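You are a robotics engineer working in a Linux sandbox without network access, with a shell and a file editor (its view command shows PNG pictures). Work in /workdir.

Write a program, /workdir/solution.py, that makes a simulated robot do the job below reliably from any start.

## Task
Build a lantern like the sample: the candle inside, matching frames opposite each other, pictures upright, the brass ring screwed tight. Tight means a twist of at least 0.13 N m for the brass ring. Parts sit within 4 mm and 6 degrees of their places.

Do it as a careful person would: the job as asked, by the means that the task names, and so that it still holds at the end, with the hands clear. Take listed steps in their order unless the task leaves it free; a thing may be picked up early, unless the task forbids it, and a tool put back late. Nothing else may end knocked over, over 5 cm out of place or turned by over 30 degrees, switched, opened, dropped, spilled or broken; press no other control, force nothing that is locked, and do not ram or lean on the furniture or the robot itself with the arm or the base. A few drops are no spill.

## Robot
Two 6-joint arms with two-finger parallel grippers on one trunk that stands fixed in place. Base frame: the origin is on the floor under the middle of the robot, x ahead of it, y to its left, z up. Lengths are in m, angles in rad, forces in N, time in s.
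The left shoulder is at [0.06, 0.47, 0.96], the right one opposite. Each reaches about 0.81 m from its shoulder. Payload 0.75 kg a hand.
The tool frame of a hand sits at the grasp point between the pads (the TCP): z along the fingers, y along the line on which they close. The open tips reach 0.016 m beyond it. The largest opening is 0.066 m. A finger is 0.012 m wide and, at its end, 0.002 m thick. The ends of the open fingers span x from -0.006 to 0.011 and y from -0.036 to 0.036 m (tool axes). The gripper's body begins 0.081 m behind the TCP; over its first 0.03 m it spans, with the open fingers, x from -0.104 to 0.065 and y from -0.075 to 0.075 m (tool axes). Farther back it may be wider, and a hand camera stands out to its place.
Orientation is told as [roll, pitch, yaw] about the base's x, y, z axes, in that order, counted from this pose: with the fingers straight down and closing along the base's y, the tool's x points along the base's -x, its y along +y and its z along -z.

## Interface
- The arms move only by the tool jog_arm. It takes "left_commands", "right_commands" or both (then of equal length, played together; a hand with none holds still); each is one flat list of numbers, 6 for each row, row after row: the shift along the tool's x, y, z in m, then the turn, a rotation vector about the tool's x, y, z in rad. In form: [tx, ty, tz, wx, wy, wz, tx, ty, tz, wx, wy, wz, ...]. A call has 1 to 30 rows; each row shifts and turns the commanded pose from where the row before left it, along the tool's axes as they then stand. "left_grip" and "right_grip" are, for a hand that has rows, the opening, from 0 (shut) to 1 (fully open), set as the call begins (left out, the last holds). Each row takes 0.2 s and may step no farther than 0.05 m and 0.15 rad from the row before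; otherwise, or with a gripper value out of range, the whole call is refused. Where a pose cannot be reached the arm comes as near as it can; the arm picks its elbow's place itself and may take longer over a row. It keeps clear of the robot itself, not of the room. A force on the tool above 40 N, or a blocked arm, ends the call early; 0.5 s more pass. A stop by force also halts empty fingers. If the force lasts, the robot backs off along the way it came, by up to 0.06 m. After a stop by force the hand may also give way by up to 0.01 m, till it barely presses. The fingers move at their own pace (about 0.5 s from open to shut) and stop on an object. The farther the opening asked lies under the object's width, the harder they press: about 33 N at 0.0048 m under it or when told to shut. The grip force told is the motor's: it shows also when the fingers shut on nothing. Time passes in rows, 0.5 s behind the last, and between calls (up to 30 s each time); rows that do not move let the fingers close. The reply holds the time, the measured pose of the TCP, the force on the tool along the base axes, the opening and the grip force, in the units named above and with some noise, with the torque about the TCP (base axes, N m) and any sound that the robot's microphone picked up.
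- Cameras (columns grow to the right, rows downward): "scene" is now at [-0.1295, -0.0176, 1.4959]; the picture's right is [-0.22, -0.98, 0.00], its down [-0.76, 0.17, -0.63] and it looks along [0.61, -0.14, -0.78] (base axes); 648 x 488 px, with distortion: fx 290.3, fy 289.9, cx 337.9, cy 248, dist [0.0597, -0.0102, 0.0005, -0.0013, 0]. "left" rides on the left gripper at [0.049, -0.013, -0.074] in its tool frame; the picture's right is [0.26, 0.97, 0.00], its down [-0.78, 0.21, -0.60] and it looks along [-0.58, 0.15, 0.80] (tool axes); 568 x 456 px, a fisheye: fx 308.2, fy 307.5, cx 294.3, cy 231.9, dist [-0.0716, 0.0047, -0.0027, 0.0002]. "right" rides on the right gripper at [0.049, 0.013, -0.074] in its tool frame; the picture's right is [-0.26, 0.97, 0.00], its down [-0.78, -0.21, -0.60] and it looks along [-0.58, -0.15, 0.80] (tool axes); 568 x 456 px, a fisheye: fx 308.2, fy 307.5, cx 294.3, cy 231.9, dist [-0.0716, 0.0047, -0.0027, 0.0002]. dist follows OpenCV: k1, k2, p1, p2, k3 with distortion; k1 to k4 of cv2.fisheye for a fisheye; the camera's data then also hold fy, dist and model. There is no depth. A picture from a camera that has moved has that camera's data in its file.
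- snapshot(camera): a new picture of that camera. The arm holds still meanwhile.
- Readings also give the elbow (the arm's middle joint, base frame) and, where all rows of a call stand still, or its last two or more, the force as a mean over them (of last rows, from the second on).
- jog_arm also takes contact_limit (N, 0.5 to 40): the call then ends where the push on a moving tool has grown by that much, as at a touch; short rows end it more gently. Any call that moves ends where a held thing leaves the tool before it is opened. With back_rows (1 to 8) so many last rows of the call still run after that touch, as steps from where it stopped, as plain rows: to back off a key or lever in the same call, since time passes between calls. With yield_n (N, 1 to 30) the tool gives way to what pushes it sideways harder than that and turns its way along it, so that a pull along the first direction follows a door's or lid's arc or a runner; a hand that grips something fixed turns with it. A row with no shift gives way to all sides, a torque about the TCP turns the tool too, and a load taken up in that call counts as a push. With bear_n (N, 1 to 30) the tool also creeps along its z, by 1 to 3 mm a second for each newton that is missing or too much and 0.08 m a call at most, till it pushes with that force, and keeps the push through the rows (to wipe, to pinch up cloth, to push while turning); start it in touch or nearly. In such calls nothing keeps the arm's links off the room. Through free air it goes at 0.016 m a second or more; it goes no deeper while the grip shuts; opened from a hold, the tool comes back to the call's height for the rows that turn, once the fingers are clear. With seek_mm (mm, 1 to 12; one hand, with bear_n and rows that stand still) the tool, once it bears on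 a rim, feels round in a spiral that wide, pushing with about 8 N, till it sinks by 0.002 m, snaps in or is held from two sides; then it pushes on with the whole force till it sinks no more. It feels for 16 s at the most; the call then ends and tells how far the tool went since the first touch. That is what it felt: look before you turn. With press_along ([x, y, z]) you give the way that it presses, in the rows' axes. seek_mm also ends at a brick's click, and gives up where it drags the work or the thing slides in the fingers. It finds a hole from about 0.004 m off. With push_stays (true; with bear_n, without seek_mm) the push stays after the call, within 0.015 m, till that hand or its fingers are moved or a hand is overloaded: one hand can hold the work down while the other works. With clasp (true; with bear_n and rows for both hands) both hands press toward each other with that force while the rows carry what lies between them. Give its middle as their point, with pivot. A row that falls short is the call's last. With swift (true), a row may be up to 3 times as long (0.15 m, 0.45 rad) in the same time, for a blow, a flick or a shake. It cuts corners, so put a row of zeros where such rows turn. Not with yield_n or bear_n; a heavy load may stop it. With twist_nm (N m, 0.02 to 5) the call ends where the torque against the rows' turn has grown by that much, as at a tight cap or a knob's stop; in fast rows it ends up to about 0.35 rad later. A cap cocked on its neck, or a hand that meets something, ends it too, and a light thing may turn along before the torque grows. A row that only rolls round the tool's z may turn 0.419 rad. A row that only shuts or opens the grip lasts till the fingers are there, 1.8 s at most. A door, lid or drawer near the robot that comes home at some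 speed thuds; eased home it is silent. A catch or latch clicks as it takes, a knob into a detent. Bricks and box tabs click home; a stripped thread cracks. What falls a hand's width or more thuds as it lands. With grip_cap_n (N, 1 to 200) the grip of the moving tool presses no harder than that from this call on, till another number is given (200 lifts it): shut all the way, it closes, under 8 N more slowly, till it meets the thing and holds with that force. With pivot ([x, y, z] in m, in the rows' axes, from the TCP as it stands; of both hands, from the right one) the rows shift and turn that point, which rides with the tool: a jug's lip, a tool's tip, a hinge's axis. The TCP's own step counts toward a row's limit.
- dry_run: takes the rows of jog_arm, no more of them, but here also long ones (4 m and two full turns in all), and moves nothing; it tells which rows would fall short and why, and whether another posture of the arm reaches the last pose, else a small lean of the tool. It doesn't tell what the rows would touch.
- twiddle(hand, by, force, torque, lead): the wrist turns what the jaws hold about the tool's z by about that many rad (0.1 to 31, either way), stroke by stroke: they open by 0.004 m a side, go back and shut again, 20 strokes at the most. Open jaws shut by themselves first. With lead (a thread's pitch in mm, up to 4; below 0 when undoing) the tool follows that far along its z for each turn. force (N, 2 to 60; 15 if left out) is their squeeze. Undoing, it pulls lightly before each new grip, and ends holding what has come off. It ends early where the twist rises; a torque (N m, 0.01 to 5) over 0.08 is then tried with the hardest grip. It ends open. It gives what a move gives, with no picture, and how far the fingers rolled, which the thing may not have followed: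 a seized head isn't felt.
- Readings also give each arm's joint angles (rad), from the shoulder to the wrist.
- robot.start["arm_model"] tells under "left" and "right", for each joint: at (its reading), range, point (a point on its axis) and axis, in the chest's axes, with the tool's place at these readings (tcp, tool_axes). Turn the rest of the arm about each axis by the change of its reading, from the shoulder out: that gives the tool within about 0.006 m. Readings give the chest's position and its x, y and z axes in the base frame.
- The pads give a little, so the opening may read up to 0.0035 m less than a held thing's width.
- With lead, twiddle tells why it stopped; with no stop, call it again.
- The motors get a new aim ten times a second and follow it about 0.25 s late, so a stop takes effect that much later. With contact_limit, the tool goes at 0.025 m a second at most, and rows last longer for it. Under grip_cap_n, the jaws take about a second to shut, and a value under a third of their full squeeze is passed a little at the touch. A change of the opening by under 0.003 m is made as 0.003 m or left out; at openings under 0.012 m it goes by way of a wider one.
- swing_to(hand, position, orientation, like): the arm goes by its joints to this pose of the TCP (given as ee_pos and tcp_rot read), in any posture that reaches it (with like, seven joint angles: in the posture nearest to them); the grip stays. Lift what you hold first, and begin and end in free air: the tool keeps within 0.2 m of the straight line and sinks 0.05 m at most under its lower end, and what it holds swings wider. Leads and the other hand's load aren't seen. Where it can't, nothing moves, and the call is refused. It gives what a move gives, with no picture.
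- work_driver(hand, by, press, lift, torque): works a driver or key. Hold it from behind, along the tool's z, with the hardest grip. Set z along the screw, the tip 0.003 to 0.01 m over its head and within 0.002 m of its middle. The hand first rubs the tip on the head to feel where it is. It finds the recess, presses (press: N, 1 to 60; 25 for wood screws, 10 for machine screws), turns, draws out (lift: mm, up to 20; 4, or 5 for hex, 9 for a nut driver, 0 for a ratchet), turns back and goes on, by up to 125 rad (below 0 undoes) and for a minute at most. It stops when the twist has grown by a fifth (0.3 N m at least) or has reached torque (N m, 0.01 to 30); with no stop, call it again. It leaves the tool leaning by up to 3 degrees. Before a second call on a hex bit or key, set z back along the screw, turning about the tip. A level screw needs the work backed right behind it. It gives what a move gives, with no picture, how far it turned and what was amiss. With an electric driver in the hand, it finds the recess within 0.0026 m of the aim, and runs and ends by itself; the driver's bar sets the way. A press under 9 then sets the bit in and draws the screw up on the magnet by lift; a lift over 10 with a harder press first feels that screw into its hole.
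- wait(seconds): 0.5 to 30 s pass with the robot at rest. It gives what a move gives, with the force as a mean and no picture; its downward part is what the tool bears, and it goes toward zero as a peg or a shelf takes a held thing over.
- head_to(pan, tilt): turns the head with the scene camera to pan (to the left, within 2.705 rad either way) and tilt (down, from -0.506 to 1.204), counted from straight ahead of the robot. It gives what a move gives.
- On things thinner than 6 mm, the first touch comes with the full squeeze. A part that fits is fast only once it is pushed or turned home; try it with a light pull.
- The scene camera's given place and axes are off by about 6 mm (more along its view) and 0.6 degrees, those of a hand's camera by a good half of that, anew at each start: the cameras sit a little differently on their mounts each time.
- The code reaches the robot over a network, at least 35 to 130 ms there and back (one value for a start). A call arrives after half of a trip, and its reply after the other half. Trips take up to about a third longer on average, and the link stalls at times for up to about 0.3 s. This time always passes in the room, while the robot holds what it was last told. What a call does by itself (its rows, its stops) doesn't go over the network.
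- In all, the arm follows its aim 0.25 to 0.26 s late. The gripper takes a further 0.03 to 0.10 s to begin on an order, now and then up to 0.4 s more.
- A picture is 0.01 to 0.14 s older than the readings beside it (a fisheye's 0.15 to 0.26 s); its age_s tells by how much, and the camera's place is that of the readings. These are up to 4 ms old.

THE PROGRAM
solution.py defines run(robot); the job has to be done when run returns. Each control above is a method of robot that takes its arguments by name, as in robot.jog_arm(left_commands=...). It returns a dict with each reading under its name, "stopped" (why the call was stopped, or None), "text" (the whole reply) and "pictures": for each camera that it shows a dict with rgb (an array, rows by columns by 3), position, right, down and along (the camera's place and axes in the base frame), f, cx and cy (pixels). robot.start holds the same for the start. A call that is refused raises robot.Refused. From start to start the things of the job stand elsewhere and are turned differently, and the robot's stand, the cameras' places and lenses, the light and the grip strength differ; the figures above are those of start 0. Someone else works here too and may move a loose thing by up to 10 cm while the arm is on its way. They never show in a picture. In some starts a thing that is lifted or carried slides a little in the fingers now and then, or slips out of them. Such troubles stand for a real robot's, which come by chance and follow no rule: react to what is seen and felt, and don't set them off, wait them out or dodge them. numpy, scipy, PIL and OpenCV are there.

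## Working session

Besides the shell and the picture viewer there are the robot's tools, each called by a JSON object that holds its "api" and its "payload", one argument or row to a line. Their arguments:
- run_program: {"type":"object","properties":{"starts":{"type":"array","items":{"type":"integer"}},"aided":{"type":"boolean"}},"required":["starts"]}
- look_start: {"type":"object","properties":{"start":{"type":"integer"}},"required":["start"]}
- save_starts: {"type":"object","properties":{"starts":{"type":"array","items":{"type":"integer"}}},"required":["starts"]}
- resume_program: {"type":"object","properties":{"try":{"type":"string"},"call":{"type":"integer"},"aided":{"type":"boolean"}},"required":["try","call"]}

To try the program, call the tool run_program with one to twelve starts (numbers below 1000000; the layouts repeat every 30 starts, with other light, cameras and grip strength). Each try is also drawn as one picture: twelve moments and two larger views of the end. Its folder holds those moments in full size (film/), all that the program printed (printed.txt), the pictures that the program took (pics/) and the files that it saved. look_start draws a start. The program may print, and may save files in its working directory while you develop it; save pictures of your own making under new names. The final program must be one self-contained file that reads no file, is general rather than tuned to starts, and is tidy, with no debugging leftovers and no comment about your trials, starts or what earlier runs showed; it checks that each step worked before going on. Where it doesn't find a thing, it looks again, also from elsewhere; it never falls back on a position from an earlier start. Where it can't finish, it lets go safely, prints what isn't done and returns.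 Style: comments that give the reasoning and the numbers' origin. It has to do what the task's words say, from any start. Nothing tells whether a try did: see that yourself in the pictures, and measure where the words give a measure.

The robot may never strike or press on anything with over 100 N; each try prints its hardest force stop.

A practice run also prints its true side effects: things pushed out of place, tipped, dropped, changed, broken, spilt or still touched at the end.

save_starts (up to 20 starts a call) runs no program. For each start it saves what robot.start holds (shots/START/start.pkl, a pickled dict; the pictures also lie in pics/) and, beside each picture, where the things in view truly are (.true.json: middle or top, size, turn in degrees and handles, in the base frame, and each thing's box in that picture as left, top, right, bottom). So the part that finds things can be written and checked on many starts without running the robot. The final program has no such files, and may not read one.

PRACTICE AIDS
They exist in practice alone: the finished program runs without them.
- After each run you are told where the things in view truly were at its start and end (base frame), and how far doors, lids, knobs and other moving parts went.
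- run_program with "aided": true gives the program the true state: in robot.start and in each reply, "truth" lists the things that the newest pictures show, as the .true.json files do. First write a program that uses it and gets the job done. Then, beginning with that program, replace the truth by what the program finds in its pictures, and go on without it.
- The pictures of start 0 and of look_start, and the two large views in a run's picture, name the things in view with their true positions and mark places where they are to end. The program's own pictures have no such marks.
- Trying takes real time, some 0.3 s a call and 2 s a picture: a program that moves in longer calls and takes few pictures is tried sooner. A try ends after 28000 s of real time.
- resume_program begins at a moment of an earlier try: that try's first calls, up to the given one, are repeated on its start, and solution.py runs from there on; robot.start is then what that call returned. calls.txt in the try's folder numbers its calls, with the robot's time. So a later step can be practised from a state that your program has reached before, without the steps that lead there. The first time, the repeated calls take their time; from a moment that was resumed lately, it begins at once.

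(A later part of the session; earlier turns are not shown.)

```bash
cd /workdir && cat src/c_shapes.py src/d_vision.py
```

```text
# ------------------------------------------------------------------ shapes

def box(length, width, low, high, x=0.0, y=0.0):
    return [(x + i * length / 2, y + j * width / 2, z)
            for i in (-1, 1) for j in (-1, 1) for z in (low, high)]


class Shape:
    """A rigid model: convex solids, which hide and block, and points along
    its edges, which are sought in pictures. Each point has the way its edge
    runs, the normals of the two faces that meet there, and a colour. A point
    with a radius lies on the centre line of a round part instead."""

    def __init__(self):
        self.solids, self.corners, self.colours = [], [], []
        self.points = np.zeros((0, 13))
        self.dots = np.zeros((0, 3))        # along the solids' edges

    def point(self, at, along, first, second, colour, radius=0.0):
        self.points = np.vstack([self.points,
                                 np.r_[at, along, first, second, radius]])
        self.colours.append(colour)

    def edge(self, a, b, first, second, colour, radius=0.0, pitch=4 * MM):
        a, b = np.array(a), np.array(b)
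        inset = 2.5 * MM / norm(b - a)          # blur rounds the corners off
        for s in np.linspace(inset, 1 - inset, int(norm(b - a) / pitch) + 1):
            self.point(a + s * (b - a), unit(b - a), first, second, colour,
                       radius)

    def solid(self, corners, colour=None):
        hull = ConvexHull(corners)
        self.corners.append(np.array(corners))
        self.solids.append(np.unique(hull.equations.round(6), axis=0))
        normals = hull.equations[:, :3]
        for i, others in enumerate(hull.neighbors):
            for k, j in enumerate(others):
                if i < j and normals[i] @ normals[j] < 0.99:
                    a, b = hull.points[np.delete(hull.simplices[i], k)]
                    self.dots = np.vstack([self.dots, np.linspace(
                        a, b, int(norm(b - a) / 0.015) + 2)])
                    if colour and norm(b - a) > 7 * MM:
                        self.edge(a, b, normals[i], normals[j], colour)
        self.dots = np.unique(self.dots.round(5), axis=0)
        self.middle = self.dots.mean(axis=0)
        self.radius = norm(self.dots - self.middle).max()
        return self

    def outside(self, points):
        """How far the nearest point lies outside (less, off a corner)."""
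        return min((planes[:, :3] @ points.T + planes[:, 3:]).max(0).min()
                   for planes in self.solids)

    def hole(self, T, length, width, colour):
        """The rim of an oblong hole in the face that is T's x-y plane."""
        corners = carry(T, [(i * length / 2, j * width / 2, 0) for i, j in
                            ((-1, -1), (1, -1), (1, 1), (-1, 1))])
        for a, b in zip(corners, np.roll(corners, -1, axis=0)):
            self.edge(a, b, T[:3, 2], np.cross(T[:3, 2], unit(b - a)), colour)

    def rim(self, radius, z, face, outward, colour):
        for angle in np.arange(32) * np.pi / 16:
            out = level(angle)
            self.point(radius * out + z * Z, np.cross(Z, out), face * Z,
                       outward * out, colour)

    def cylinder(self, radius, low, high, colour):
        self.solid([radius * level(angle) + z * Z for z in (low, high)
                    for angle in np.arange(12) * np.pi / 6])
        self.rim(radius, low, -1, 1, colour)
        self.rim(radius, high, 1, 1, colour)
        for side in (-1, 1):
            self.edge(low * Z, high * Z, Z, Z, colour, side * radius, 2 * MM)
        return self

    def add(self, other, T):
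        for corners in other.corners:
            self.solid(carry(T, corners))
        points = other.points.copy()
        for k in range(0, 12, 3):
            points[:, k:k + 3] = points[:, k:k + 3] @ T[:3, :3].T
        points[:, :3] += T[:3, 3]
        self.points = np.vstack([self.points, points])
        self.colours += other.colours
        return self


class Body:
    """A shape at a pose. Its doubt is the spread of the twist, in its own
    axes, by which that pose may be wrong."""

    def __init__(self, name, shape, T, doubt=None):
        self.name, self.shape, self.T = name, shape, T
        self.doubt = doubt
        self.support = 0.0      # the share of its edges that a fit has found
        self.seen = 0           # the edge points that were in view

    def gap(self, other):
        """About how far two bodies are apart; below 0 if they overlap."""
        a, b = self.shape, other.shape
        apart = (norm(carry(self.T, a.middle) - carry(other.T, b.middle))
                 - a.radius - b.radius)
        if apart > 0.04:
            return apart
        T = inv(self.T) @ other.T
        return min(a.outside(carry(T, b.dots)),
                   b.outside(carry(inv(T), a.dots)))


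# The parts' measures (m), taken from close pictures. Each has its origin in
# the middle of its underside.
TABLE = 0.75
BASE_SIDE, BASE_HIGH = 0.136, 0.026
HOLES_AT, HOLE_DEEP = 0.050, 0.012      # sockets and slots, from the middle
POST_SIDE, POST_LONG = 0.016, 0.116
FRAME_WIDE, FRAME_THICK, FRAME_LONG = 0.076, 0.012, 0.114
CANDLE_RADIUS, CANDLE_LONG = 0.019, 0.060
WINDOW, WINDOW_AT = (0.056, 0.086), 0.061
CAP_SIDE, CAP_TOP, STUD_TOP = 0.036, 0.059, 0.066
SKIRT_DEEP = 0.011
NUT_RADIUS, NUT_HIGH = 0.012, 0.011
EYE_AT, EYE_RADIUS, WIRE_RADIUS = 0.0295, 0.015, 0.0028
QUARTERS = [turn(k * np.pi / 2 * Z) for k in range(4)]


def base_shape():
    shape = Shape().solid(box(BASE_SIDE, BASE_SIDE, 0, BASE_HIGH), 'wood')
    for quarter in QUARTERS:
        shape.hole(quarter @ shift(HOLES_AT, HOLES_AT, BASE_HIGH),
                   0.0167, 0.0167, 'wood')
        shape.hole(quarter @ shift(0, HOLES_AT, BASE_HIGH),
                   0.0767, 0.0127, 'wood')
    shape.rim(0.0196, BASE_HIGH, 1, -1, 'wood')
    return shape


def frame_shape(colour):
    shape = Shape().solid(box(FRAME_WIDE, FRAME_THICK, 0, FRAME_LONG), colour)
    for side in (-1, 1):
        shape.hole(shift(0, side * FRAME_THICK / 2, WINDOW_AT)
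                   @ turn(-side * np.pi / 2 * X), *WINDOW, colour)
    return shape


def roof_shape():
    shape = Shape().solid(box(0.146, 0.146, SKIRT_DEEP, 0.014)
                          + box(CAP_SIDE, CAP_SIDE, 0.040, 0.040), 'red')
    shape.solid(box(0.136, 0.136, 0, SKIRT_DEEP))
    shape.solid(box(CAP_SIDE, CAP_SIDE, 0.040, CAP_TOP), 'white')
    return shape.solid(box(0.004, 0.004, CAP_TOP, STUD_TOP))


def ring_shape():
    """An eye nut: the eye stands on the nut, in the x-z plane."""
    shape = Shape().cylinder(NUT_RADIUS, 0, NUT_HIGH, 'brass')
    for angle in np.linspace(-70, 250, 28) * DEG:
        out = np.array([np.cos(angle), 0, np.sin(angle)])
        for side in (-1, 1):
            shape.point(EYE_AT * Z + EYE_RADIUS * out, np.cross(Y, out), Z, Z,
                        'brass', side * WIRE_RADIUS)
    # The eye hides nothing of itself, so its solid is a mere leaf.
    return shape.solid([EYE_AT * Z + side * 0.2 * MM * Y
                        + (EYE_RADIUS + WIRE_RADIUS) * level(angle)[[0, 2, 1]]
                        for angle in np.arange(8) * np.pi / 4
                        for side in (-1, 1)])


def finger_shape(width):
    """The fingers in the tool frame, so far apart. Their measures (mm), and
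    those of the rest of the hand, are from the other hand's pictures."""
    shape = Shape()
    for side in (-1, 1):
        shape.solid([(x * MM, side * (width / 2 + y * MM), z * MM)
                     for xs, ys, z in (((-4, 9), (0, 2), 16),
                                       ((-23, 27), (1, 25), -42),
                                       ((-17, 21), (3, 27), -81))
                     for x in xs for y in ys])
    return shape


@functools.lru_cache(None)
def hand_shape(width):
    """The fingers with the rail, the camera, the bracket and the wrist."""
    shape = finger_shape(width)
    for length, wide, low, high, x in ((58, 146, -102, -81, -1),
                                       (28, 52, -88, -66, 52),
                                       (80, 50, -137, -95, -70),
                                       (66, 66, -225, -102, 0)):
        shape.solid(np.array(box(length, wide, low, high, x)) * MM)
    return shape


BASE, ROOF, RING = base_shape(), roof_shape(), ring_shape()
POST = Shape().solid(box(POST_SIDE, POST_SIDE, 0, POST_LONG), 'red')
FRAMES = {colour: frame_shape(colour) for colour in ('white', 'green')}
CANDLE = Shape().cylinder(CANDLE_RADIUS, 0, CANDLE_LONG, 'cream')
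FOREARM_SHAPE = Shape().solid(box(0.07, 0.07, -0.03, FOREARM))
BOARD = Shape().solid(box(0.19, 0.21, 0, 0.018))
# The board's x runs from the frames to the posts, its y along their rows.
POST_PLACES = [shift(0.058, k * 0.052, 0.007) for k in (-1.5, -0.5, 0.5, 1.5)]
FRAME_PLACES = [shift(-0.093) @ place for place in POST_PLACES]


# ------------------------------------------------------------------ seeing

def soft(x):
    return 0.5 + 0.5 * np.tanh(x)


class View:
    """A hand camera's picture, with the pose that it was taken from."""

    def __init__(self, picture, T, doubt):
        self.T, self.doubt = T, doubt
        self.focal = np.array([picture['f'], picture['fy']], np.float32)
        self.centre = np.array([picture['cx'], picture['cy']], np.float32)
        self.lens = [float(k) for k in picture['dist']]
        self.rgb = cv2.GaussianBlur(picture['rgb'].astype(np.float32) + 6,
                                    (0, 0), 0.6)
        rows, columns = np.indices(self.rgb.shape[:2])
        # The fisheye's picture ends in a circle of some 290 px.
        self.free = (np.hypot(columns - self.centre[0], rows - self.centre[1])
                     < 280).astype(np.uint8)
        self.free[:4] = self.free[-4:] = self.free[:, :4] = self.free[:, -4:] = 0
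        self.near = []          # bodies that hide things from this camera
        self.likes, self.maps = {}, {}

    def project(self, P):
        """Pixels of points in the camera's axes (OpenCV's fisheye model)."""
        r = np.hypot(P[..., 0], P[..., 1]) + 1e-9
        angle = np.minimum(np.arctan2(r, P[..., 2]), 1.5)
        a2, k = angle * angle, self.lens
        bent = angle * (1 + a2 * (k[0] + a2 * (k[1] + a2 * (k[2] + a2 * k[3]))))
        return P[..., :2] * (bent / r)[..., None] * self.focal + self.centre

    def index(self, pixels):
        high, wide = self.free.shape
        return ((pixels[..., 1] + 0.5).astype(np.int32).clip(0, high - 1),
                (pixels[..., 0] + 0.5).astype(np.int32).clip(0, wide - 1))

    def blank(self, shape, T):
        """Leave out the part of the picture that a shape covers."""
        for corners in shape.corners:
            P = carry(inv(self.T) @ T, corners)
            P = np.vstack([(P[:, None] * s + P * (1 - s)).reshape(-1, 3)
                           for s in (0.15, 0.3, 0.5)])
            P = P[P[:, 2] > 0.3 * norm(P)]
            if len(P):
                outline = cv2.convexHull(self.project(P).astype(np.int32))
                cv2.fillConvexPoly(self.free, outline, 0)
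                cv2.polylines(self.free, [outline], True, 0, 9)

    def like(self, colour):
        """How much each pixel looks like a colour, from 0 to 1. Ratios of the
        channels are used, since light and exposure vary; the limits lie
        midway between the parts' colours and those of their surroundings."""
        if colour not in self.likes:
            r, g, b = cv2.split(cv2.log(self.rgb))
            rg, gb = r - g, g - b
            if colour == 'red':
                like = soft((rg - 0.62) / 0.2)
            elif colour == 'green':
                like = soft((-rg - 0.2) / 0.15)
            elif colour == 'brass':
                like = soft((gb - 0.85) / 0.25) * soft((0.6 - rg) / 0.15)
            elif colour == 'white':
                like = soft((0.3 - abs(rg + gb)) / 0.12) * soft((g - 4) / 0.3)
            elif colour == 'cream':
                like = soft((0.4 - abs(rg)) / 0.1) * soft((g - 3.7) / 0.3)
            else:       # the base's wood, which is brighter than its holes
                like = (soft((rg + gb - 0.35) / 0.15) * soft((0.7 - rg) / 0.15)
                        * soft((r - cv2.blur(r, (13, 13))) / 0.06 + 0.5))
            self.likes[colour] = like.astype(np.float32)
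        return self.likes[colour]

    def edge_maps(self, colour):
        """For 12 outward directions, how near each pixel is to such an edge
        of that colour. They serve the coarse search."""
        if colour not in self.maps:
            like, size = self.like(colour), self.free.shape[::-1]
            smooth = cv2.GaussianBlur(self.rgb, (0, 0), 0.8)
            bright = smooth.mean(axis=2) + 20
            dx = cv2.Sobel(smooth, cv2.CV_32F, 1, 0) / 4
            dy = cv2.Sobel(smooth, cv2.CV_32F, 0, 1) / 4
            maps = []
            for angle in np.arange(12) * np.pi / 6:
                c, s = float(np.cos(angle)), float(np.sin(angle))
                across = cv2.transform(abs(dx * c + dy * s)
                                       - 0.6 * abs(dy * c - dx * s),
                                       np.ones((1, 3)) / 2)
                inner, outer = [cv2.warpAffine(
                    like, np.array([[1, 0, k * c], [0, 1, k * s]]), size)
                    for k in (2, -2)]
                weight = edge_weight(across.clip(0) / bright, inner, outer)
                weight = cv2.dilate(weight * self.free, np.ones((3, 3)))
                maps.append(cv2.GaussianBlur(weight, (0, 0), 1.5))
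            self.maps[colour] = np.array(maps)
        return self.maps[colour]

    def outline(self, shape, T, others=(), every=1):
        """The edge points of a shape that should show from here: their places
        in its own axes, pixels, outward normals in the picture and colours."""
        points = shape.points[::every]
        P, along, first, second = (points[:, k:k + 3] for k in (0, 3, 6, 9))
        radius = points[:, 12:]
        eye = carry(inv(T), self.T[:3, 3])
        sight = unit(eye - P)
        facing = np.column_stack([(first * sight).sum(1),
                                  (second * sight).sum(1)])
        # Outward is away from the face that is turned most to the camera,
        # and always away from a top face.
        own = (facing[:, 0] > facing[:, 1]) | ((first[:, 2] > 0.99)
                                               & (facing[:, 0] > 0.1))
        out = np.where(own[:, None], second, first)
        out -= (out * first).sum(1)[:, None] * first * own[:, None]
        out -= (out * second).sum(1)[:, None] * second * ~own[:, None]
        side = unit(np.cross(along, sight))
        slope = radius / norm(eye - P)[:, None]
        P = P + radius * (side * np.sqrt(1 - slope ** 2) + sight * slope)
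        out = np.where(radius != 0, side * np.sign(radius), out)
        shown = np.where(radius[:, 0] != 0, abs((along * sight).sum(1)) < 0.96,
                         facing.max(1) > 0.1)
        shown &= ~hidden(shape, eye, P)
        for other in (*others, *self.near):
            to_other = inv(other.T) @ T
            shown &= ~hidden(other.shape, carry(to_other, eye),
                             carry(to_other, P))
        to_camera = inv(self.T) @ T
        pixels, ahead, beside = (self.project(carry(to_camera, P + 1e-4 * d))
                                 for d in (0, along, out))
        normals = unit(ahead - pixels)[:, ::-1] * [-1, 1]
        normals *= np.sign(((beside - pixels) * normals).sum(1))[:, None]
        colours = np.array(shape.colours[::every])
        return P[shown], pixels[shown], normals[shown], colours[shown]

    def edges_across(self, pixels, normals, colours, reach):
        """Where edges cross each normal within reach (px), and their worth."""
        steps = np.arange(-reach - 2, reach + 2.1, 0.5)
        line = pixels[:, None] + normals[:, None] * steps[:, None]
        sideways = normals[:, None, ::-1] * [-1.3, 1.3]

        def sample(picture):
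            return sum(cv2.remap(picture, (line + k * sideways).astype(np.float32),
                                 None, cv2.INTER_CUBIC) for k in (-1, 0, 1)) / 3

        rgb, like = sample(self.rgb), np.zeros(line.shape[:2])
        for colour in set(colours):
            like[colours == colour] = sample(self.like(colour))[colours == colour]
        rise = norm(rgb[:, 4:] - rgb[:, :-4])
        before, peak, after = rise[:, 1:-3], rise[:, 2:-2], rise[:, 3:-1]
        at = steps[4:-4] + 0.25 * (before - after) / np.minimum(
            before - 2 * peak + after, -1e-6)
        worth = edge_weight(peak / (rgb[:, 4:-4].mean(axis=2) + 20),
                            like[:, :-8], like[:, 8:])
        worth *= ((peak >= before) & (peak > after)
                  & self.free[self.index(line[:, 4:-4])].astype(bool))
        return at.clip(-reach - 1, reach + 1), worth.clip(0)


def edge_weight(contrast, inner, outer):
    """An edge counts if it stands out of the grain and has the part's colour
    inside, and the more if it has another colour outside."""
    square = contrast * contrast
    return square / (square + 0.012) * inner * (1 - 0.6 * outer)


def hidden(shape, eye, points):
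    """Which points lie behind one of a shape's solids, seen from the eye."""
    result = np.zeros(len(points), bool)
    for planes in shape.solids:
        start = planes[:, :3] @ eye + planes[:, 3] + 0.3 * MM
        rate = (points - eye) @ planes[:, :3].T + 1e-12
        s = -start / rate
        result |= (np.where(rate < 0, s, 0).max(1).clip(0)
                   < np.where(rate > 0, s, 1).min(1).clip(None, 1))
    return result


def sliding(P, gradients):
    """How pixels move along their normals with a twist of the points."""
    return np.hstack([gradients, np.cross(P, gradients)])


def fit(views, bodies, others=(), reach=6):
    """Move bodies and cameras, within their doubts, till the bodies' edges lie
    on the pictures' edges. Each point is drawn to all edges near it, by their
    worth, and "near" shrinks round by round, so that a wrong edge next to the
    right one does no harm. Returns the covariance of the twists."""
    movers = list(bodies) + list(views)
    starts = [mover.T for mover in movers]
    prior = 1 / np.concatenate([mover.doubt for mover in movers]) ** 2
    for reach in (reach, max(reach / 2, 3), 2, 2):
        blocks = []
        for v, view in enumerate(views, len(bodies)):
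            for b, body in enumerate(bodies):
                rest = [o for o in (*bodies, *others) if o is not body]
                found = view.outline(body.shape, body.T, rest)
                free = view.free[view.index(found[1])] > 0
                if not free.any():
                    continue
                P, pixels, normals, colours = (a[free] for a in found)
                to_camera = inv(view.T) @ body.T
                C = carry(to_camera, P)
                G = np.column_stack([((view.project(C + d) - pixels) * normals)
                                     .sum(1) / 1e-6 for d in np.eye(3) * 1e-6])
                J = np.zeros((len(P), len(prior)))
                J[:, 6 * b:6 * b + 6] = sliding(P, G @ to_camera[:3, :3])
                J[:, 6 * v:6 * v + 6] = -sliding(C, G)
                blocks.append((J, np.full(len(P), b), *view.edges_across(
                    pixels, normals, colours, reach)))
        if not blocks:
            raise Trouble(f'the {bodies[0].name} is not in view')
        J, owner, at, worth = (np.concatenate(a) for a in zip(*blocks))
        done = np.concatenate([twist_of(inv(start) @ mover.T)
                               for start, mover in zip(starts, movers)])
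        x = np.zeros(len(prior))
        for near in np.geomspace(reach / 2, max(reach / 5, 0.6), 8):
            pull = worth * np.exp(-0.5 * ((at - (J @ x)[:, None]) / near) ** 2)
            total = pull.sum(1) + 1e-9
            weight = total / (total + 0.15) / max(near, 1)
            H = J.T @ (J * weight[:, None]) + np.diag(prior)
            x = np.linalg.solve(
                H, J.T @ (weight * (pull * at).sum(1) / total) - prior * done)
        for mover, six in zip(movers, x.reshape(-1, 6)):
            mover.T = mover.T @ twist(six)
    for b, body in enumerate(bodies):
        body.seen = int((owner == b).sum())
        body.support = (total[owner == b] / 0.2).clip(0, 1).sum() / max(body.seen, 1)
    return np.linalg.inv(H)


def scan(views, shape, rest, span, yaws, others=(), count=4):
    """The likeliest poses of a shape that is shifted on the table by up to
    span from the pose `rest` and turned by one of the yaws."""
    step = 0.01 * norm(rest[:3, 3] - views[0].T[:3, 3])     # about 3 px
    tile = min(span, 0.04)
    ticks = np.arange(-tile, tile + step / 2, step)
    grid = np.array([(x, y, 0) for x in ticks for y in ticks])
    tiles = int(np.ceil(span / tile - 0.01))
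    middles = (2 * np.arange(tiles) - tiles + 1) * tile
    every = len(shape.points) // 250 + 1
    found = []
    for middle in [(x, y) for x in middles for y in middles]:
        for yaw in yaws:
            T = standing(rest[:3, 3] + np.r_[middle, 0], yaw) @ shift(
                *-rest[:3, 3]) @ rest
            score, shown = np.zeros(len(grid)), np.zeros(len(grid))
            for view in views:
                P, _, normals, colours = view.outline(shape, T, others, every)
                index = view.index(view.project(
                    carry(inv(view.T) @ T, P).astype(np.float32)[:, None]
                    + (grid @ view.T[:3, :3]).astype(np.float32)))
                way = np.round(heading(normals.T) * 6 / np.pi).astype(int) % 12
                for colour in set(colours):
                    mine = colours == colour
                    score += view.edge_maps(colour)[
                        way[mine, None], index[0][mine], index[1][mine]].sum(0)
                shown += 0.7 * view.free[index].sum(0) + 0.3 * len(P)
            score /= shown + 10
            found.append((score.max(), shift(*grid[score.argmax()]) @ T))
    best = []
    for _, T in sorted(found, key=lambda f: -f[0]):
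        if len(best) < count and all(
                norm(twist_of(inv(B) @ T) * [1, 1, 1, 0.03, 0.03, 0.03]) > 0.012
                for B in best):
            best.append(T)
    return best


def find(views, body, span, yaws, others=(), reach=6):
    """Scan for a body round its pose, fit the likeliest poses and keep the
    best. Returns the fit's covariance."""
    cameras = [view.T for view in views]
    trials = []
    for T in scan(views, body.shape, body.T, span, yaws, others):
        body.T = T
        try:
            cov = fit(views, [body], others, reach)
            trials.append((body.support * body.seen / (body.seen + 30),
                           body.T, body.support, body.seen, cov,
                           [view.T for view in views]))
        except Trouble:
            pass
        for view, T in zip(views, cameras):
            view.T = T
    if not trials:
        raise Trouble(f'the {body.name} is not in view')
    _, body.T, body.support, body.seen, cov, cameras = max(
        trials, key=lambda trial: trial[0])
    for view, T in zip(views, cameras):
        view.T = T
    return cov
```

```bash
cd /workdir && cat src/e_survey.py src/f_cell.py src/g_job.py dev/e9.py dev/dbg.py dev/dry.py dev/fake.py dev/mk.sh
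```

```text
# ------------------------------------------------------------- calibration

def doubt(across, up, lean, yaw):
    """A doubt from millimetres and degrees."""
    return np.array([across * MM, across * MM, up * MM,
                     lean * DEG, lean * DEG, yaw * DEG])


ON_TABLE = doubt(10, 0.3, 0.1, 8)
FIXED = doubt(0.01, 0.01, 0.01, 0.01)
RAW_CAMERA = doubt(20, 20, 4, 4)        # "2 to 6 degrees" off the readings
SURVEYED_CAMERA = doubt(0.8, 0.8, 0.2, 0.2)


class Survey:
    """Finds each arm's joint offsets and camera mount from pictures of the
    lantern's base, whose many sharp edges fix the camera's pose to about
    0.1 mm. Those 12 numbers an arm explain it to about 0.4 mm."""

    def __init__(self, arms):
        self.arms = arms
        self.places = []        # x, y and yaw, for each place the base has had
        self.sights = []
        self.found = np.zeros((len(arms), 12))

    def new_place(self, T):
        self.places.append([T[0, 3], T[1, 3], heading(T[:, 0])])

    def base(self, places=None, index=-1):
        x, y, yaw = (self.places if places is None else places)[index]
        return standing((x, y, TABLE), yaw)

    def add(self, arm, q, camera_in_base, cov):
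        left_over = np.diag(doubt(0.4, 0.4, 0.1, 0.1) ** 2)
        whiten = np.linalg.inv(np.linalg.cholesky(cov + left_over))
        self.sights.append((self.arms.index(arm), q, len(self.places) - 1,
                            inv(camera_in_base), whiten))
        spread = np.r_[[0.03] * 6, doubt(4, 4, 0.5, 0.5)]

        def residuals(x):
            found, places = x[:24].reshape(2, 12), x[24:].reshape(-1, 3)
            parts = [(found / spread).ravel()]
            for a, q, place, back, whiten in self.sights:
                camera = (self.arms[a].fk(q + found[a, :6])
                          @ self.arms[a].told_mount @ twist(found[a, 6:]))
                parts.append(whiten @ twist_of(
                    back @ inv(self.base(places, place)) @ camera))
            return np.concatenate(parts)

        best = least_squares(residuals, np.r_[self.found.ravel(),
                                              np.ravel(self.places)],
                             loss='soft_l1', f_scale=3, x_scale=0.01,
                             ftol=1e-3, max_nfev=8)
        self.found = best.x[:24].reshape(2, 12)
        self.places = best.x[24:].reshape(-1, 3).tolist()
        self.residuals = best.fun[24:].reshape(-1, 6)
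        for arm, found in zip(self.arms, self.found):
            arm.goal = arm.fk(arm.ik(arm.goal) - arm.offsets + found[:6])
            arm.offsets = found[:6]
            arm.mount = arm.told_mount @ twist(found[6:])


# ---------------------------------------------------- getting about, looking
TRAVEL_GAP = 0.025      # a travelling tool strays by up to 15 mm
PLATFORM = Body('platform', Shape().solid(box(0.3, 1.2, 0.7, 0.835, 0.025)),
                np.eye(4))      # the robot's own stand


class Cell:
    """The two arms and what is known of the things on the table."""

    def __init__(self, robot):
        self.link = Link(robot)
        self.left, self.right = self.link.arms
        self.survey = Survey(self.link.arms)
        self.things = []

    def other(self, arm):
        return self.right if arm is self.left else self.left

    def rest(self, *but):
        return [thing for thing in self.things if thing not in but]

    def obstacles(self, arm):
        other = self.other(arm)
        return (self.rest(arm.load, other.load) + other.bodies(other.goal)
                + [PLATFORM])

    @staticmethod
    def room(arm, T, obstacles, width=None):
        """The least gap between an arm, at a pose, and its surroundings."""
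        bodies = arm.bodies(T, width)
        return min([body.gap(thing) for body in bodies for thing in obstacles]
                   + [(carry(body.T, body.shape.dots)[:, 2] - TABLE).min()
                      for body in bodies])

    def route(self, arm, start, goal):
        """The lowest way from start to goal that keeps its distance. Near an
        end that is itself close to something, it may only draw away."""
        obstacles = self.obstacles(arm)
        ends = [(T[:3, 3], self.room(arm, T, obstacles)) for T in (start, goal)]
        low, high = sorted((start[2, 3], goal[2, 3]))
        ways = [[]] + [[arm.raised(T, z - T[2, 3]) for T in (start, goal)
                        if z > T[2, 3] + 1 * MM]
                       for z in high + np.arange(0, 0.25, 0.03)]
        for way in ways:
            poses = arm.path(start, way + [goal])
            if poses and all(
                    self.room(arm, T, obstacles) > min([TRAVEL_GAP] + [
                        room - 1.5 * MM + 0.15 * norm(T[:3, 3] - place)
                        for place, room in ends]) for T in poses):
                return way + [goal]
        return None

    def travel(self, arm, goal):
        way = self.route(arm, arm.goal, goal)
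        if way is None:
            raise Trouble(f'the {arm.hand} arm finds no free way')
        arm.trim[:] = 0
        arm.move(*way)

    @staticmethod
    def home(arm):
        """Where an arm waits, above and beside the work."""
        side = np.sign(arm.shoulder[1])
        return pointing((0.3, 0.34 * side, 1.08), -0.5 * side, 0)

    def viewpoint(self, arm, target, distance, azimuth, slant, roll=0.0):
        """A free pose in reach whose camera looks at a point from about that
        distance, towards that azimuth and slanted that much from the plumb.
        The point then shows above the fingers, 16 degrees off their line."""
        obstacles = self.obstacles(arm)
        changes = itertools.product(range(14), range(-8, 15), range(-4, 5))
        for farther, flatter, round_ in sorted(
                changes, key=lambda c: c[0] + abs(c[1]) + 2 * abs(c[2])):
            angle = np.clip(slant + 3 * DEG * flatter, 0, 80 * DEG)
            way = azimuth + 10 * DEG * round_
            T = (pointing((0, 0, 0), way, angle) @ turn(roll * Z)
                 @ turn(16 * DEG * Y))
            sight = level(way) * np.sin(angle) - Z * np.cos(angle)
            T[:3, 3] = (target - (distance + 0.015 * farther) * sight
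                        - T[:3, :3] @ arm.mount[:3, 3])
            if (arm.reaches(T, 0.015)
                    and self.room(arm, T, obstacles) > TRAVEL_GAP):
                return T
        raise Trouble(f'the {arm.hand} arm finds no place to look from')

    def snapshot(self, arm, camera_doubt=SURVEYED_CAMERA):
        """A View from where the hand is. A picture is up to 0.26 s old, so
        the arm rests first."""
        self.link.call('wait', seconds=0.5)
        picture = self.link.call('snapshot', camera=arm.hand)['pictures']
        view = View(picture[arm.hand], arm.tool() @ arm.mount, camera_doubt)
        fingers = Body('fingers', finger_shape(arm.width + 2 * MM), arm.tool())
        if arm.load:
            view.near = [fingers]
        else:
            view.blank(fingers.shape, fingers.T)
        other = self.other(arm)
        for body in other.bodies(other.tool())[:2]:
            if norm(body.T[:3, 3] - view.T[:3, 3]) < 0.6:
                view.blank(body.shape, body.T)
        return view

    def grasp_for(self, arm, thing, grips, turns, target, lift, width):
        """The first of the grips (tool poses in the thing's axes) that can
        both take a thing and set it down, each with a straight lift. It may
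        be taken and set down in any of the turns that leave it the same.
        Returns the grip, the thing's pose and the target, so turned."""
        obstacles = self.rest(thing) + [PLATFORM]

        def easiest(pose, grip):
            for T in sorted((pose @ turned @ grip for turned in turns),
                            key=lambda T: norm(arm.ik(T)[[3, 5]])):
                if (arm.reaches(T, 8 * MM)
                        and arm.reaches(arm.above(T, lift), 4 * MM)
                        and self.room(arm, T, obstacles, width) > 4 * MM):
                    return T @ inv(grip)
            return None

        for grip in grips:
            start = easiest(thing.T, grip)
            end = None if start is None else easiest(target, grip)
            if end is not None:
                return grip, start, end
        raise Trouble(f'the {arm.hand} hand cannot reach the {thing.name}')

# ------------------------------------------------------------------ the job
TRAY_FLOOR = 0.756
LOOSE = doubt(10, 3, 0.7, 8)    # a thing at rest, as one arm sees it
# The pads leave a held thing free only in their own plane, its x-z plane.
IN_HAND = np.r_[3 * MM, 1 * MM, 2 * MM, 0.4 * DEG, 2 * DEG, 0.4 * DEG]
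OTHER_CAMERA = doubt(4, 4, 0.7, 0.7)
SURE = 0.5                      # true fits have support over 0.65, false 0.3
SMALL_TURNS = np.array([-6, 0, 6]) * DEG
# Distance, azimuth, slant and roll of the pictures that calibrate an arm.
SURVEY_VIEWS = [(0.25, 0, 10, 0), (0.22, 35, 35, 0), (0.22, -35, 35, 0),
                (0.25, 0, 45, 0), (0.22, 0, 20, 70), (0.22, 0, 20, -70)]


def tilted(point, azimuths=(0,)):
    """Grips at a point, from the upright one to those that reach farther."""
    return [pointing(point, azimuth, tilt * DEG) for azimuth in azimuths
            for tilt in (0, 10, 15, 20, 25, 30, 35, 40, 45, -20, -30, -40)]


class Job(Cell):

    def look_at(self, arm, point, distance, azimuth=0, slant=20, roll=0,
                camera_doubt=FIXED):
        """Take a View of a point. Angles are in degrees, the azimuth counted
        from the way out from the shoulder."""
        self.travel(arm, self.viewpoint(
            arm, point, distance, heading(point - arm.shoulder) + azimuth * DEG,
            slant * DEG, roll * DEG))
        return self.snapshot(arm, camera_doubt)

    def first_sight(self, arm):
        base = self.base
        view = self.look_at(arm, base.T[:3, 3], 0.38, camera_doubt=RAW_CAMERA)
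        base.doubt = FIXED
        cov = find([view], base, 0.16, np.arange(0, 90, 6) * DEG)
        NOTE('first', base.support, base.seen, base.T[:3, 3])
        if not self.survey.places:
            self.survey.new_place(base.T)
        base.T = min((base.T @ quarter for quarter in QUARTERS), key=lambda T:
                     norm(twist_of(inv(self.survey.base()) @ T)[3:]))
        self.survey.add(arm, arm.q, inv(base.T) @ view.T, cov[6:, 6:])
        base.T = self.survey.base()

    def calibrate(self, arm):
        base = self.base
        self.first_sight(arm)
        for place in SURVEY_VIEWS:
            view = self.look_at(arm, carry(base.T, BASE_HIGH * Z), *place,
                                RAW_CAMERA)
            cov = find([view], base, 0.04, SMALL_TURNS)
            NOTE('calib', round(base.support, 2), base.seen)
            self.survey.add(arm, arm.q, inv(base.T) @ view.T, cov[6:, 6:])
            base.T = self.survey.base()

    def rack(self):
        """The parts that still stand in the board, as one body."""
        rack = Body('rack', Shape(), self.board.T, LOOSE)
        for part, place in self.stock.items():
            rack.shape.add(part.shape, place)
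        return rack

    def set_rack(self, T):
        self.board.T = T
        for part, place in self.stock.items():
            part.T = T @ place

    def find_rack(self):
        arm = self.left
        self.board = Body('board', BOARD, standing(
            self.base.T[:3, 3] + 0.24 * Y, -np.pi / 2))
        self.stock = {Body('post', POST, None): T for T in POST_PLACES}
        for colour, T in zip(['white'] * 2 + ['green'] * 2, FRAME_PLACES):
            self.stock[Body(colour + ' frame', FRAMES[colour], None)] = T
        rack = self.rack()
        view = self.look_at(arm, rack.T[:3, 3] + 0.06 * Z, 0.33)
        find([view], rack, 0.08, np.arange(-16, 17, 4) * DEG)
        NOTE('rack', rack.support, rack.seen, rack.T[:3, 3])
        self.set_rack(rack.T)
        self.things += [*self.stock, self.board]

    def measure(self, arm, thing, thing_doubt=LOOSE, span=0.012):
        view = self.snapshot(arm, FIXED)
        was = thing.T
        if thing in self.stock:
            # A post alone shows its turn only to 4 degrees, enough to wedge
            # it in its hole. The row of parts shows it to a tenth of that.
            rack = self.rack()
            turned = inv(self.board.T @ self.stock[thing]) @ thing.T
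            find([view], rack, span, SMALL_TURNS[1:2], self.rest(*self.stock))
            self.set_rack(rack.T)
            thing.T, thing.doubt = thing.T @ turned, doubt(1, 0.3, 0.3, 0.1)
            NOTE('rack', round(rack.support, 2), rack.seen)
            fit([view], [thing], self.rest(thing), 4)
        else:
            thing.doubt = thing_doubt
            find([view], thing, span, SMALL_TURNS, self.rest(thing))
        NOTE('measure', thing.name, round(thing.support, 2), thing.seen,
             twist_of(inv(was) @ thing.T) * 1e3)

    def take(self, arm, thing, grip, opening, lift):
        """Come down on a thing with open jaws, and shut them on it."""
        arm.grip(opening)
        self.travel(arm, arm.above(thing.T @ grip, lift))
        self.measure(arm, thing)
        arm.glide(thing.T @ grip)
        NOTE('take miss', arm.miss() * 1e3)
        arm.grip(0)
        # The jaws bring the thing to their middle and square it to them.
        off = twist_of(inv(thing.T @ grip) @ arm.tool()) * [1, 0, 1, 0, 1, 0]
        arm.load, arm.hold = thing, inv(grip @ twist(off))
        NOTE('width', arm.width, arm.squeeze)

    def release(self, arm, opening, lift):
        thing = arm.load
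        thing.T = arm.tool() @ arm.hold
        arm.grip(opening)
        arm.load = None
        arm.goal = arm.tool()
        arm.move(arm.above(arm.goal, lift), step=0.012)

    def bring_base(self):
        arm, base = self.right, self.base
        front = carry(self.board.T, BOARD.dots)[:, 0].min()
        spot = Body('spot', BASE, standing(
            (front + 0.04, self.board.T[1, 3] - 0.25, TABLE), 0))
        while spot.gap(self.board) > 0.012:
            spot.T = shift(y=2 * MM) @ spot.T
        grips = sorted(tilted((0, 0.031, 0.034), (0, np.pi)),
                       key=lambda T: T[2, 2])
        grip, base.T, end = self.grasp_for(arm, base, grips, QUARTERS, spot.T,
                                           0.06, 0.032)
        self.take(arm, base, grip, 0.032, 0.06)
        end = min((end @ quarter for quarter in QUARTERS if arm.reaches(end @ quarter @ grip, 8 * MM)), key=lambda T: norm(twist_of(inv(base.T) @ T)[3:]))
        arm.move(shift(z=3 * MM) @ arm.goal, shift(z=3 * MM) @ end @ grip,
                 end @ grip, step=0.01)
        self.release(arm, 0.032, 0.06)
        self.measure(arm, base)
        base.T = min((base.T @ quarter for quarter in QUARTERS),
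                     key=lambda T: abs(heading(T[:, 0])))

    def sight_load(self, arm):
        """Find the load in the jaws, and the base below it, in one picture."""
        part, base = arm.load, self.base
        view = self.snapshot(arm, FIXED)
        part.T, part.doubt = arm.tool() @ arm.hold, IN_HAND
        was = part.T, base.T
        base.doubt = LOOSE
        for thing in (part, base):
            fit([view], [thing], self.rest(thing), 10)
        arm.hold = inv(arm.tool()) @ part.T
        NOTE('sight', round(part.support, 2), part.seen, twist_of(inv(was[0]) @ part.T) * 1e3, round(base.support, 2), base.seen, twist_of(inv(was[1]) @ base.T) * 1e3)

    def insert(self, arm, place, deep, lift):
        """Set the load into its hole, whose floor is at `place` on the base."""
        def pose(height):
            return (self.base.T @ place @ shift(z=deep + height)
                    @ inv(arm.hold))

        def foot():
            return twist_of(inv(self.base.T @ place @ shift(z=deep))
                            @ arm.tool() @ arm.hold)

        self.travel(arm, arm.above(pose(-deep), lift))
        self.sight_load(arm)
        arm.glide(pose(0.016), arm.hold, 2)
        self.sight_load(arm)
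        arm.glide(pose(2 * MM), arm.hold)
        NOTE('hover', foot() * 1e3)
        for k in range(7):
            aside = 0.15 * MM * k * level(2.4 * k)
            arm.move(shift(*aside) @ pose(-4 * MM), step=0.004, rest=1)
            NOTE('try', k, foot() * 1e3)
            if foot()[2] < -2.3 * MM:
                break
            arm.learn(0.6 * np.array([1, 1, 0, 1, 1, 1]), arm.hold)
        else:
            arm.seek(6, 4 * MM)
            NOTE('seek', foot() * 1e3)
        if foot()[2] > 2 * MM - deep:
            arm.move(pose(-deep - 2 * MM), step=0.004, rest=1)
        NOTE('down', foot() * 1e3)

    def mount(self, part, place, deep, lift, point, turns, opening, arms):
        for grip in tilted(point):
            for arm in arms:
                try:
                    _, part.T, end = self.grasp_for(
                        arm, part, [grip], turns, self.base.T @ place, lift, opening)
                    break
                except Trouble:
                    pass
            else:
                continue
            break
        else:
            raise Trouble('no grasp')
        NOTE('=====', part.name, arm.hand, 'tilt', round(np.arccos(-grip[2, 2]) / DEG))
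        place = inv(self.base.T) @ end
        other = self.other(arm)
        if norm(other.goal[:3, 3] - self.home(other)[:3, 3]) > 0.02:
            self.travel(other, self.home(other))
        self.take(arm, part, grip, opening, 0.05)
        self.stock.pop(part, None)
        start = arm.goal
        arm.move(shift(z=0.018) @ start, step=0.005)
        NOTE('lifted', (arm.tool() - arm.goal)[:3, 3] * 1e3, arm.force)
        arm.move(arm.above(start, lift))
        self.insert(arm, place, deep, lift)
        self.release(arm, opening, 0.05)
        self.measure(arm, part, doubt(2, 2, 1, 0.5))
        NOTE('final', twist_of(inv(self.base.T @ place) @ part.T) * 1e3)
def run(robot):
    job=Job(robot); l,r=job.left,job.right
    try:
        for a in (l,r): a.swing(job.home(a))
        job.base=Body('base',BASE,standing((.42,-.04,TABLE),0))
        unknown=Body('unknown',Shape().solid(box(1,2,.7,.875,.7)),np.eye(4)); job.things=[unknown]
        for a in (r,l):
            job.calibrate(a)
            if a is l: job.find_rack()
            job.travel(a,job.home(a))
        job.things.remove(unknown); job.things.append(job.base); base=job.base
        job.bring_base()
        parts=list(job.stock); z=BASE_HIGH-HOLE_DEEP
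        for part,q in zip(parts[:4],(3,2,0,1)):
            job.mount(part,QUARTERS[q]@shift(.05,.05,z),HOLE_DEEP,.05,(0,0,.104),QUARTERS,.04,(l,r))
        for part,q in zip(parts[4:],(2,0,3,1)):
            job.mount(part,QUARTERS[q]@shift(0,.05,z),HOLE_DEEP,.128,(0,0,.104),QUARTERS[::2],.034,(l,r))
    except Trouble as e: print('TROUBLE',e); NOTE('TROUBLE',e)
    finally: save_log(robot)

# ---- development logging (not part of the final program)
import pickle, time
np.set_printoptions(precision=2, suppress=True, linewidth=170)
LOG = []
_notes = open('notes.txt', 'w')
def NOTE(*a):
    print(f'[{len(LOG)}]', *a, file=_notes, flush=True)
_call = Link.call
def _logged(self, name, **k):
    r = _call(self, name, **k)
    st = {a.hand: dict(q=a.q.copy(), aim=a.aim.copy(), goal=a.goal.copy(), tool=a.tool(), hold=a.hold.copy(), off=a.offsets.copy(), mount=a.mount.copy(), width=a.width, trim=a.trim.copy(), way=a.way.copy()) for a in self.arms}
    LOG.append((name, k, r, st))
    if r.get('stopped') or 'out of reach' in r['text'] or 'sound' in r['text'] or 'heard' in r['text']:
        NOTE('  !!', name, [l for l in r['text'].split('\n') if not l.startswith(('left_', 'right_', 'chest', 'head', 'time'))])
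    return r
Link.call = _logged
def save_log(robot):
    pickle.dump((robot.start, LOG), open('log.pkl', 'wb'))
_travel = Cell.travel
def _travel_logged(self, arm, goal):
    try: _travel(self, arm, goal)
    except Trouble:
        obs = self.obstacles(arm)
        def worst(T):
            g, a, b = min((b.gap(o), b.name, o.name) for b in arm.bodies(T) for o in obs); return f'{g*1e3:.0f}:{a}-{b}'
        NOTE('no way', arm.hand, arm.goal[:3, 3], arm.ik(arm.goal), worst(arm.goal), '->', goal[:3, 3], arm.ik(goal), worst(goal))
        for z in max(arm.goal[2, 3], goal[2, 3]) + np.array([0, .06, .12]):
            way = [arm.raised(T, z - T[2, 3]) for T in (arm.goal, goal)]
            P = arm.path(arm.goal, way + [goal])
            NOTE('   ', P and [worst(T) for T in P][::2])
        raise
Cell.travel = _travel_logged
# dry run of solution.py on the kinematic fake, with vision replaced by the truth
import os,sys; sys.path.insert(0,'/workdir/dev'); os.chdir('/workdir/tmp')
exec(open('/workdir/dev/off.py').read()); import fake
for s in map(int,sys.argv[1:]):
    ns={}; exec(compile(open('/workdir/solution.py').read(),'solution.py','exec'),ns); seen=set()
    def find_(views,body,*a,**k):
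        n={'base':'lantern base','rack':'slotted board','roof':'lantern roof'}.get(body.name)
        if n and n not in seen: seen.add(n); body.T=TT(one(s,n),.75)
        body.support=1; body.seen=300; return np.eye(12)*1e-4
    ns['find']=find_; ns['fit']=lambda v,b,*a,**k: [find_(v,x) for x in b][0]
    ns['Arm'].band=lambda self,q:(np.zeros(6),np.zeros(6))
    t0=time.time(); R=fake.Robot(s,ns,None); ns['run'](R); print(s,'calls',R.n,round(time.time()-t0,1))
# an ideal kinematic stand-in for the robot, to catch plain bugs before a run
import pickle, numpy as np, sys, time
from scipy.spatial.transform import Rotation
class Robot:
    class Refused(Exception): pass
    def __init__(s, start, ns, truth=None):
        s.start=pickle.load(open(f'/workdir/shots/{start}/start.pkl','rb')); s.ns=ns
        s.start['truth']=truth; s.link=ns['Link'](s); s.T={a.hand:a.fk(a.q) for a in s.link.arms}; s.w={'left':.066,'right':.066}; s.n=0
    def reply(s):
        r=dict(s.start); r['pictures']={}; r['stopped']=None; r['text']=''
        for a in s.link.arms:
            q=a.ik(s.T[a.hand])*a.sense; r[a.hand+'_joint angles']=np.insert(q,2,0); r[a.hand+'_ee_pos']=s.T[a.hand][:3,3]; r[a.hand+'_gripper_width']=s.w[a.hand]
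        s.n+=1; return r
    def swing_to(s,hand,position,orientation):
        T=np.eye(4); T[:3,:3]=Rotation.from_euler('xyz',orientation).as_matrix()@np.diag([-1,1,-1]); T[:3,3]=position; s.T[hand]=T; return s.reply()
    def jog_arm(s,**k):
        for h in s.T:
            for row in np.reshape(k.get(h+'_commands',[]),(-1,6)): s.T[h]=s.T[h]@s.ns['twist'](row)
            if h+'_grip' in k: s.w[h]=k[h+'_grip']*.066
        return s.reply()
    def wait(s,seconds): return s.reply()
    def snapshot(s,camera): return dict(pictures={camera:s.start['pictures'][camera]},text='',stopped=None)
#!/bin/bash
# usage: mk.sh [extra files]  -> solution.py
cd /workdir; cat src/[a-z]_*.py "$@" > solution.py; python3 -m py_compile solution.py && wc -l solution.py
```

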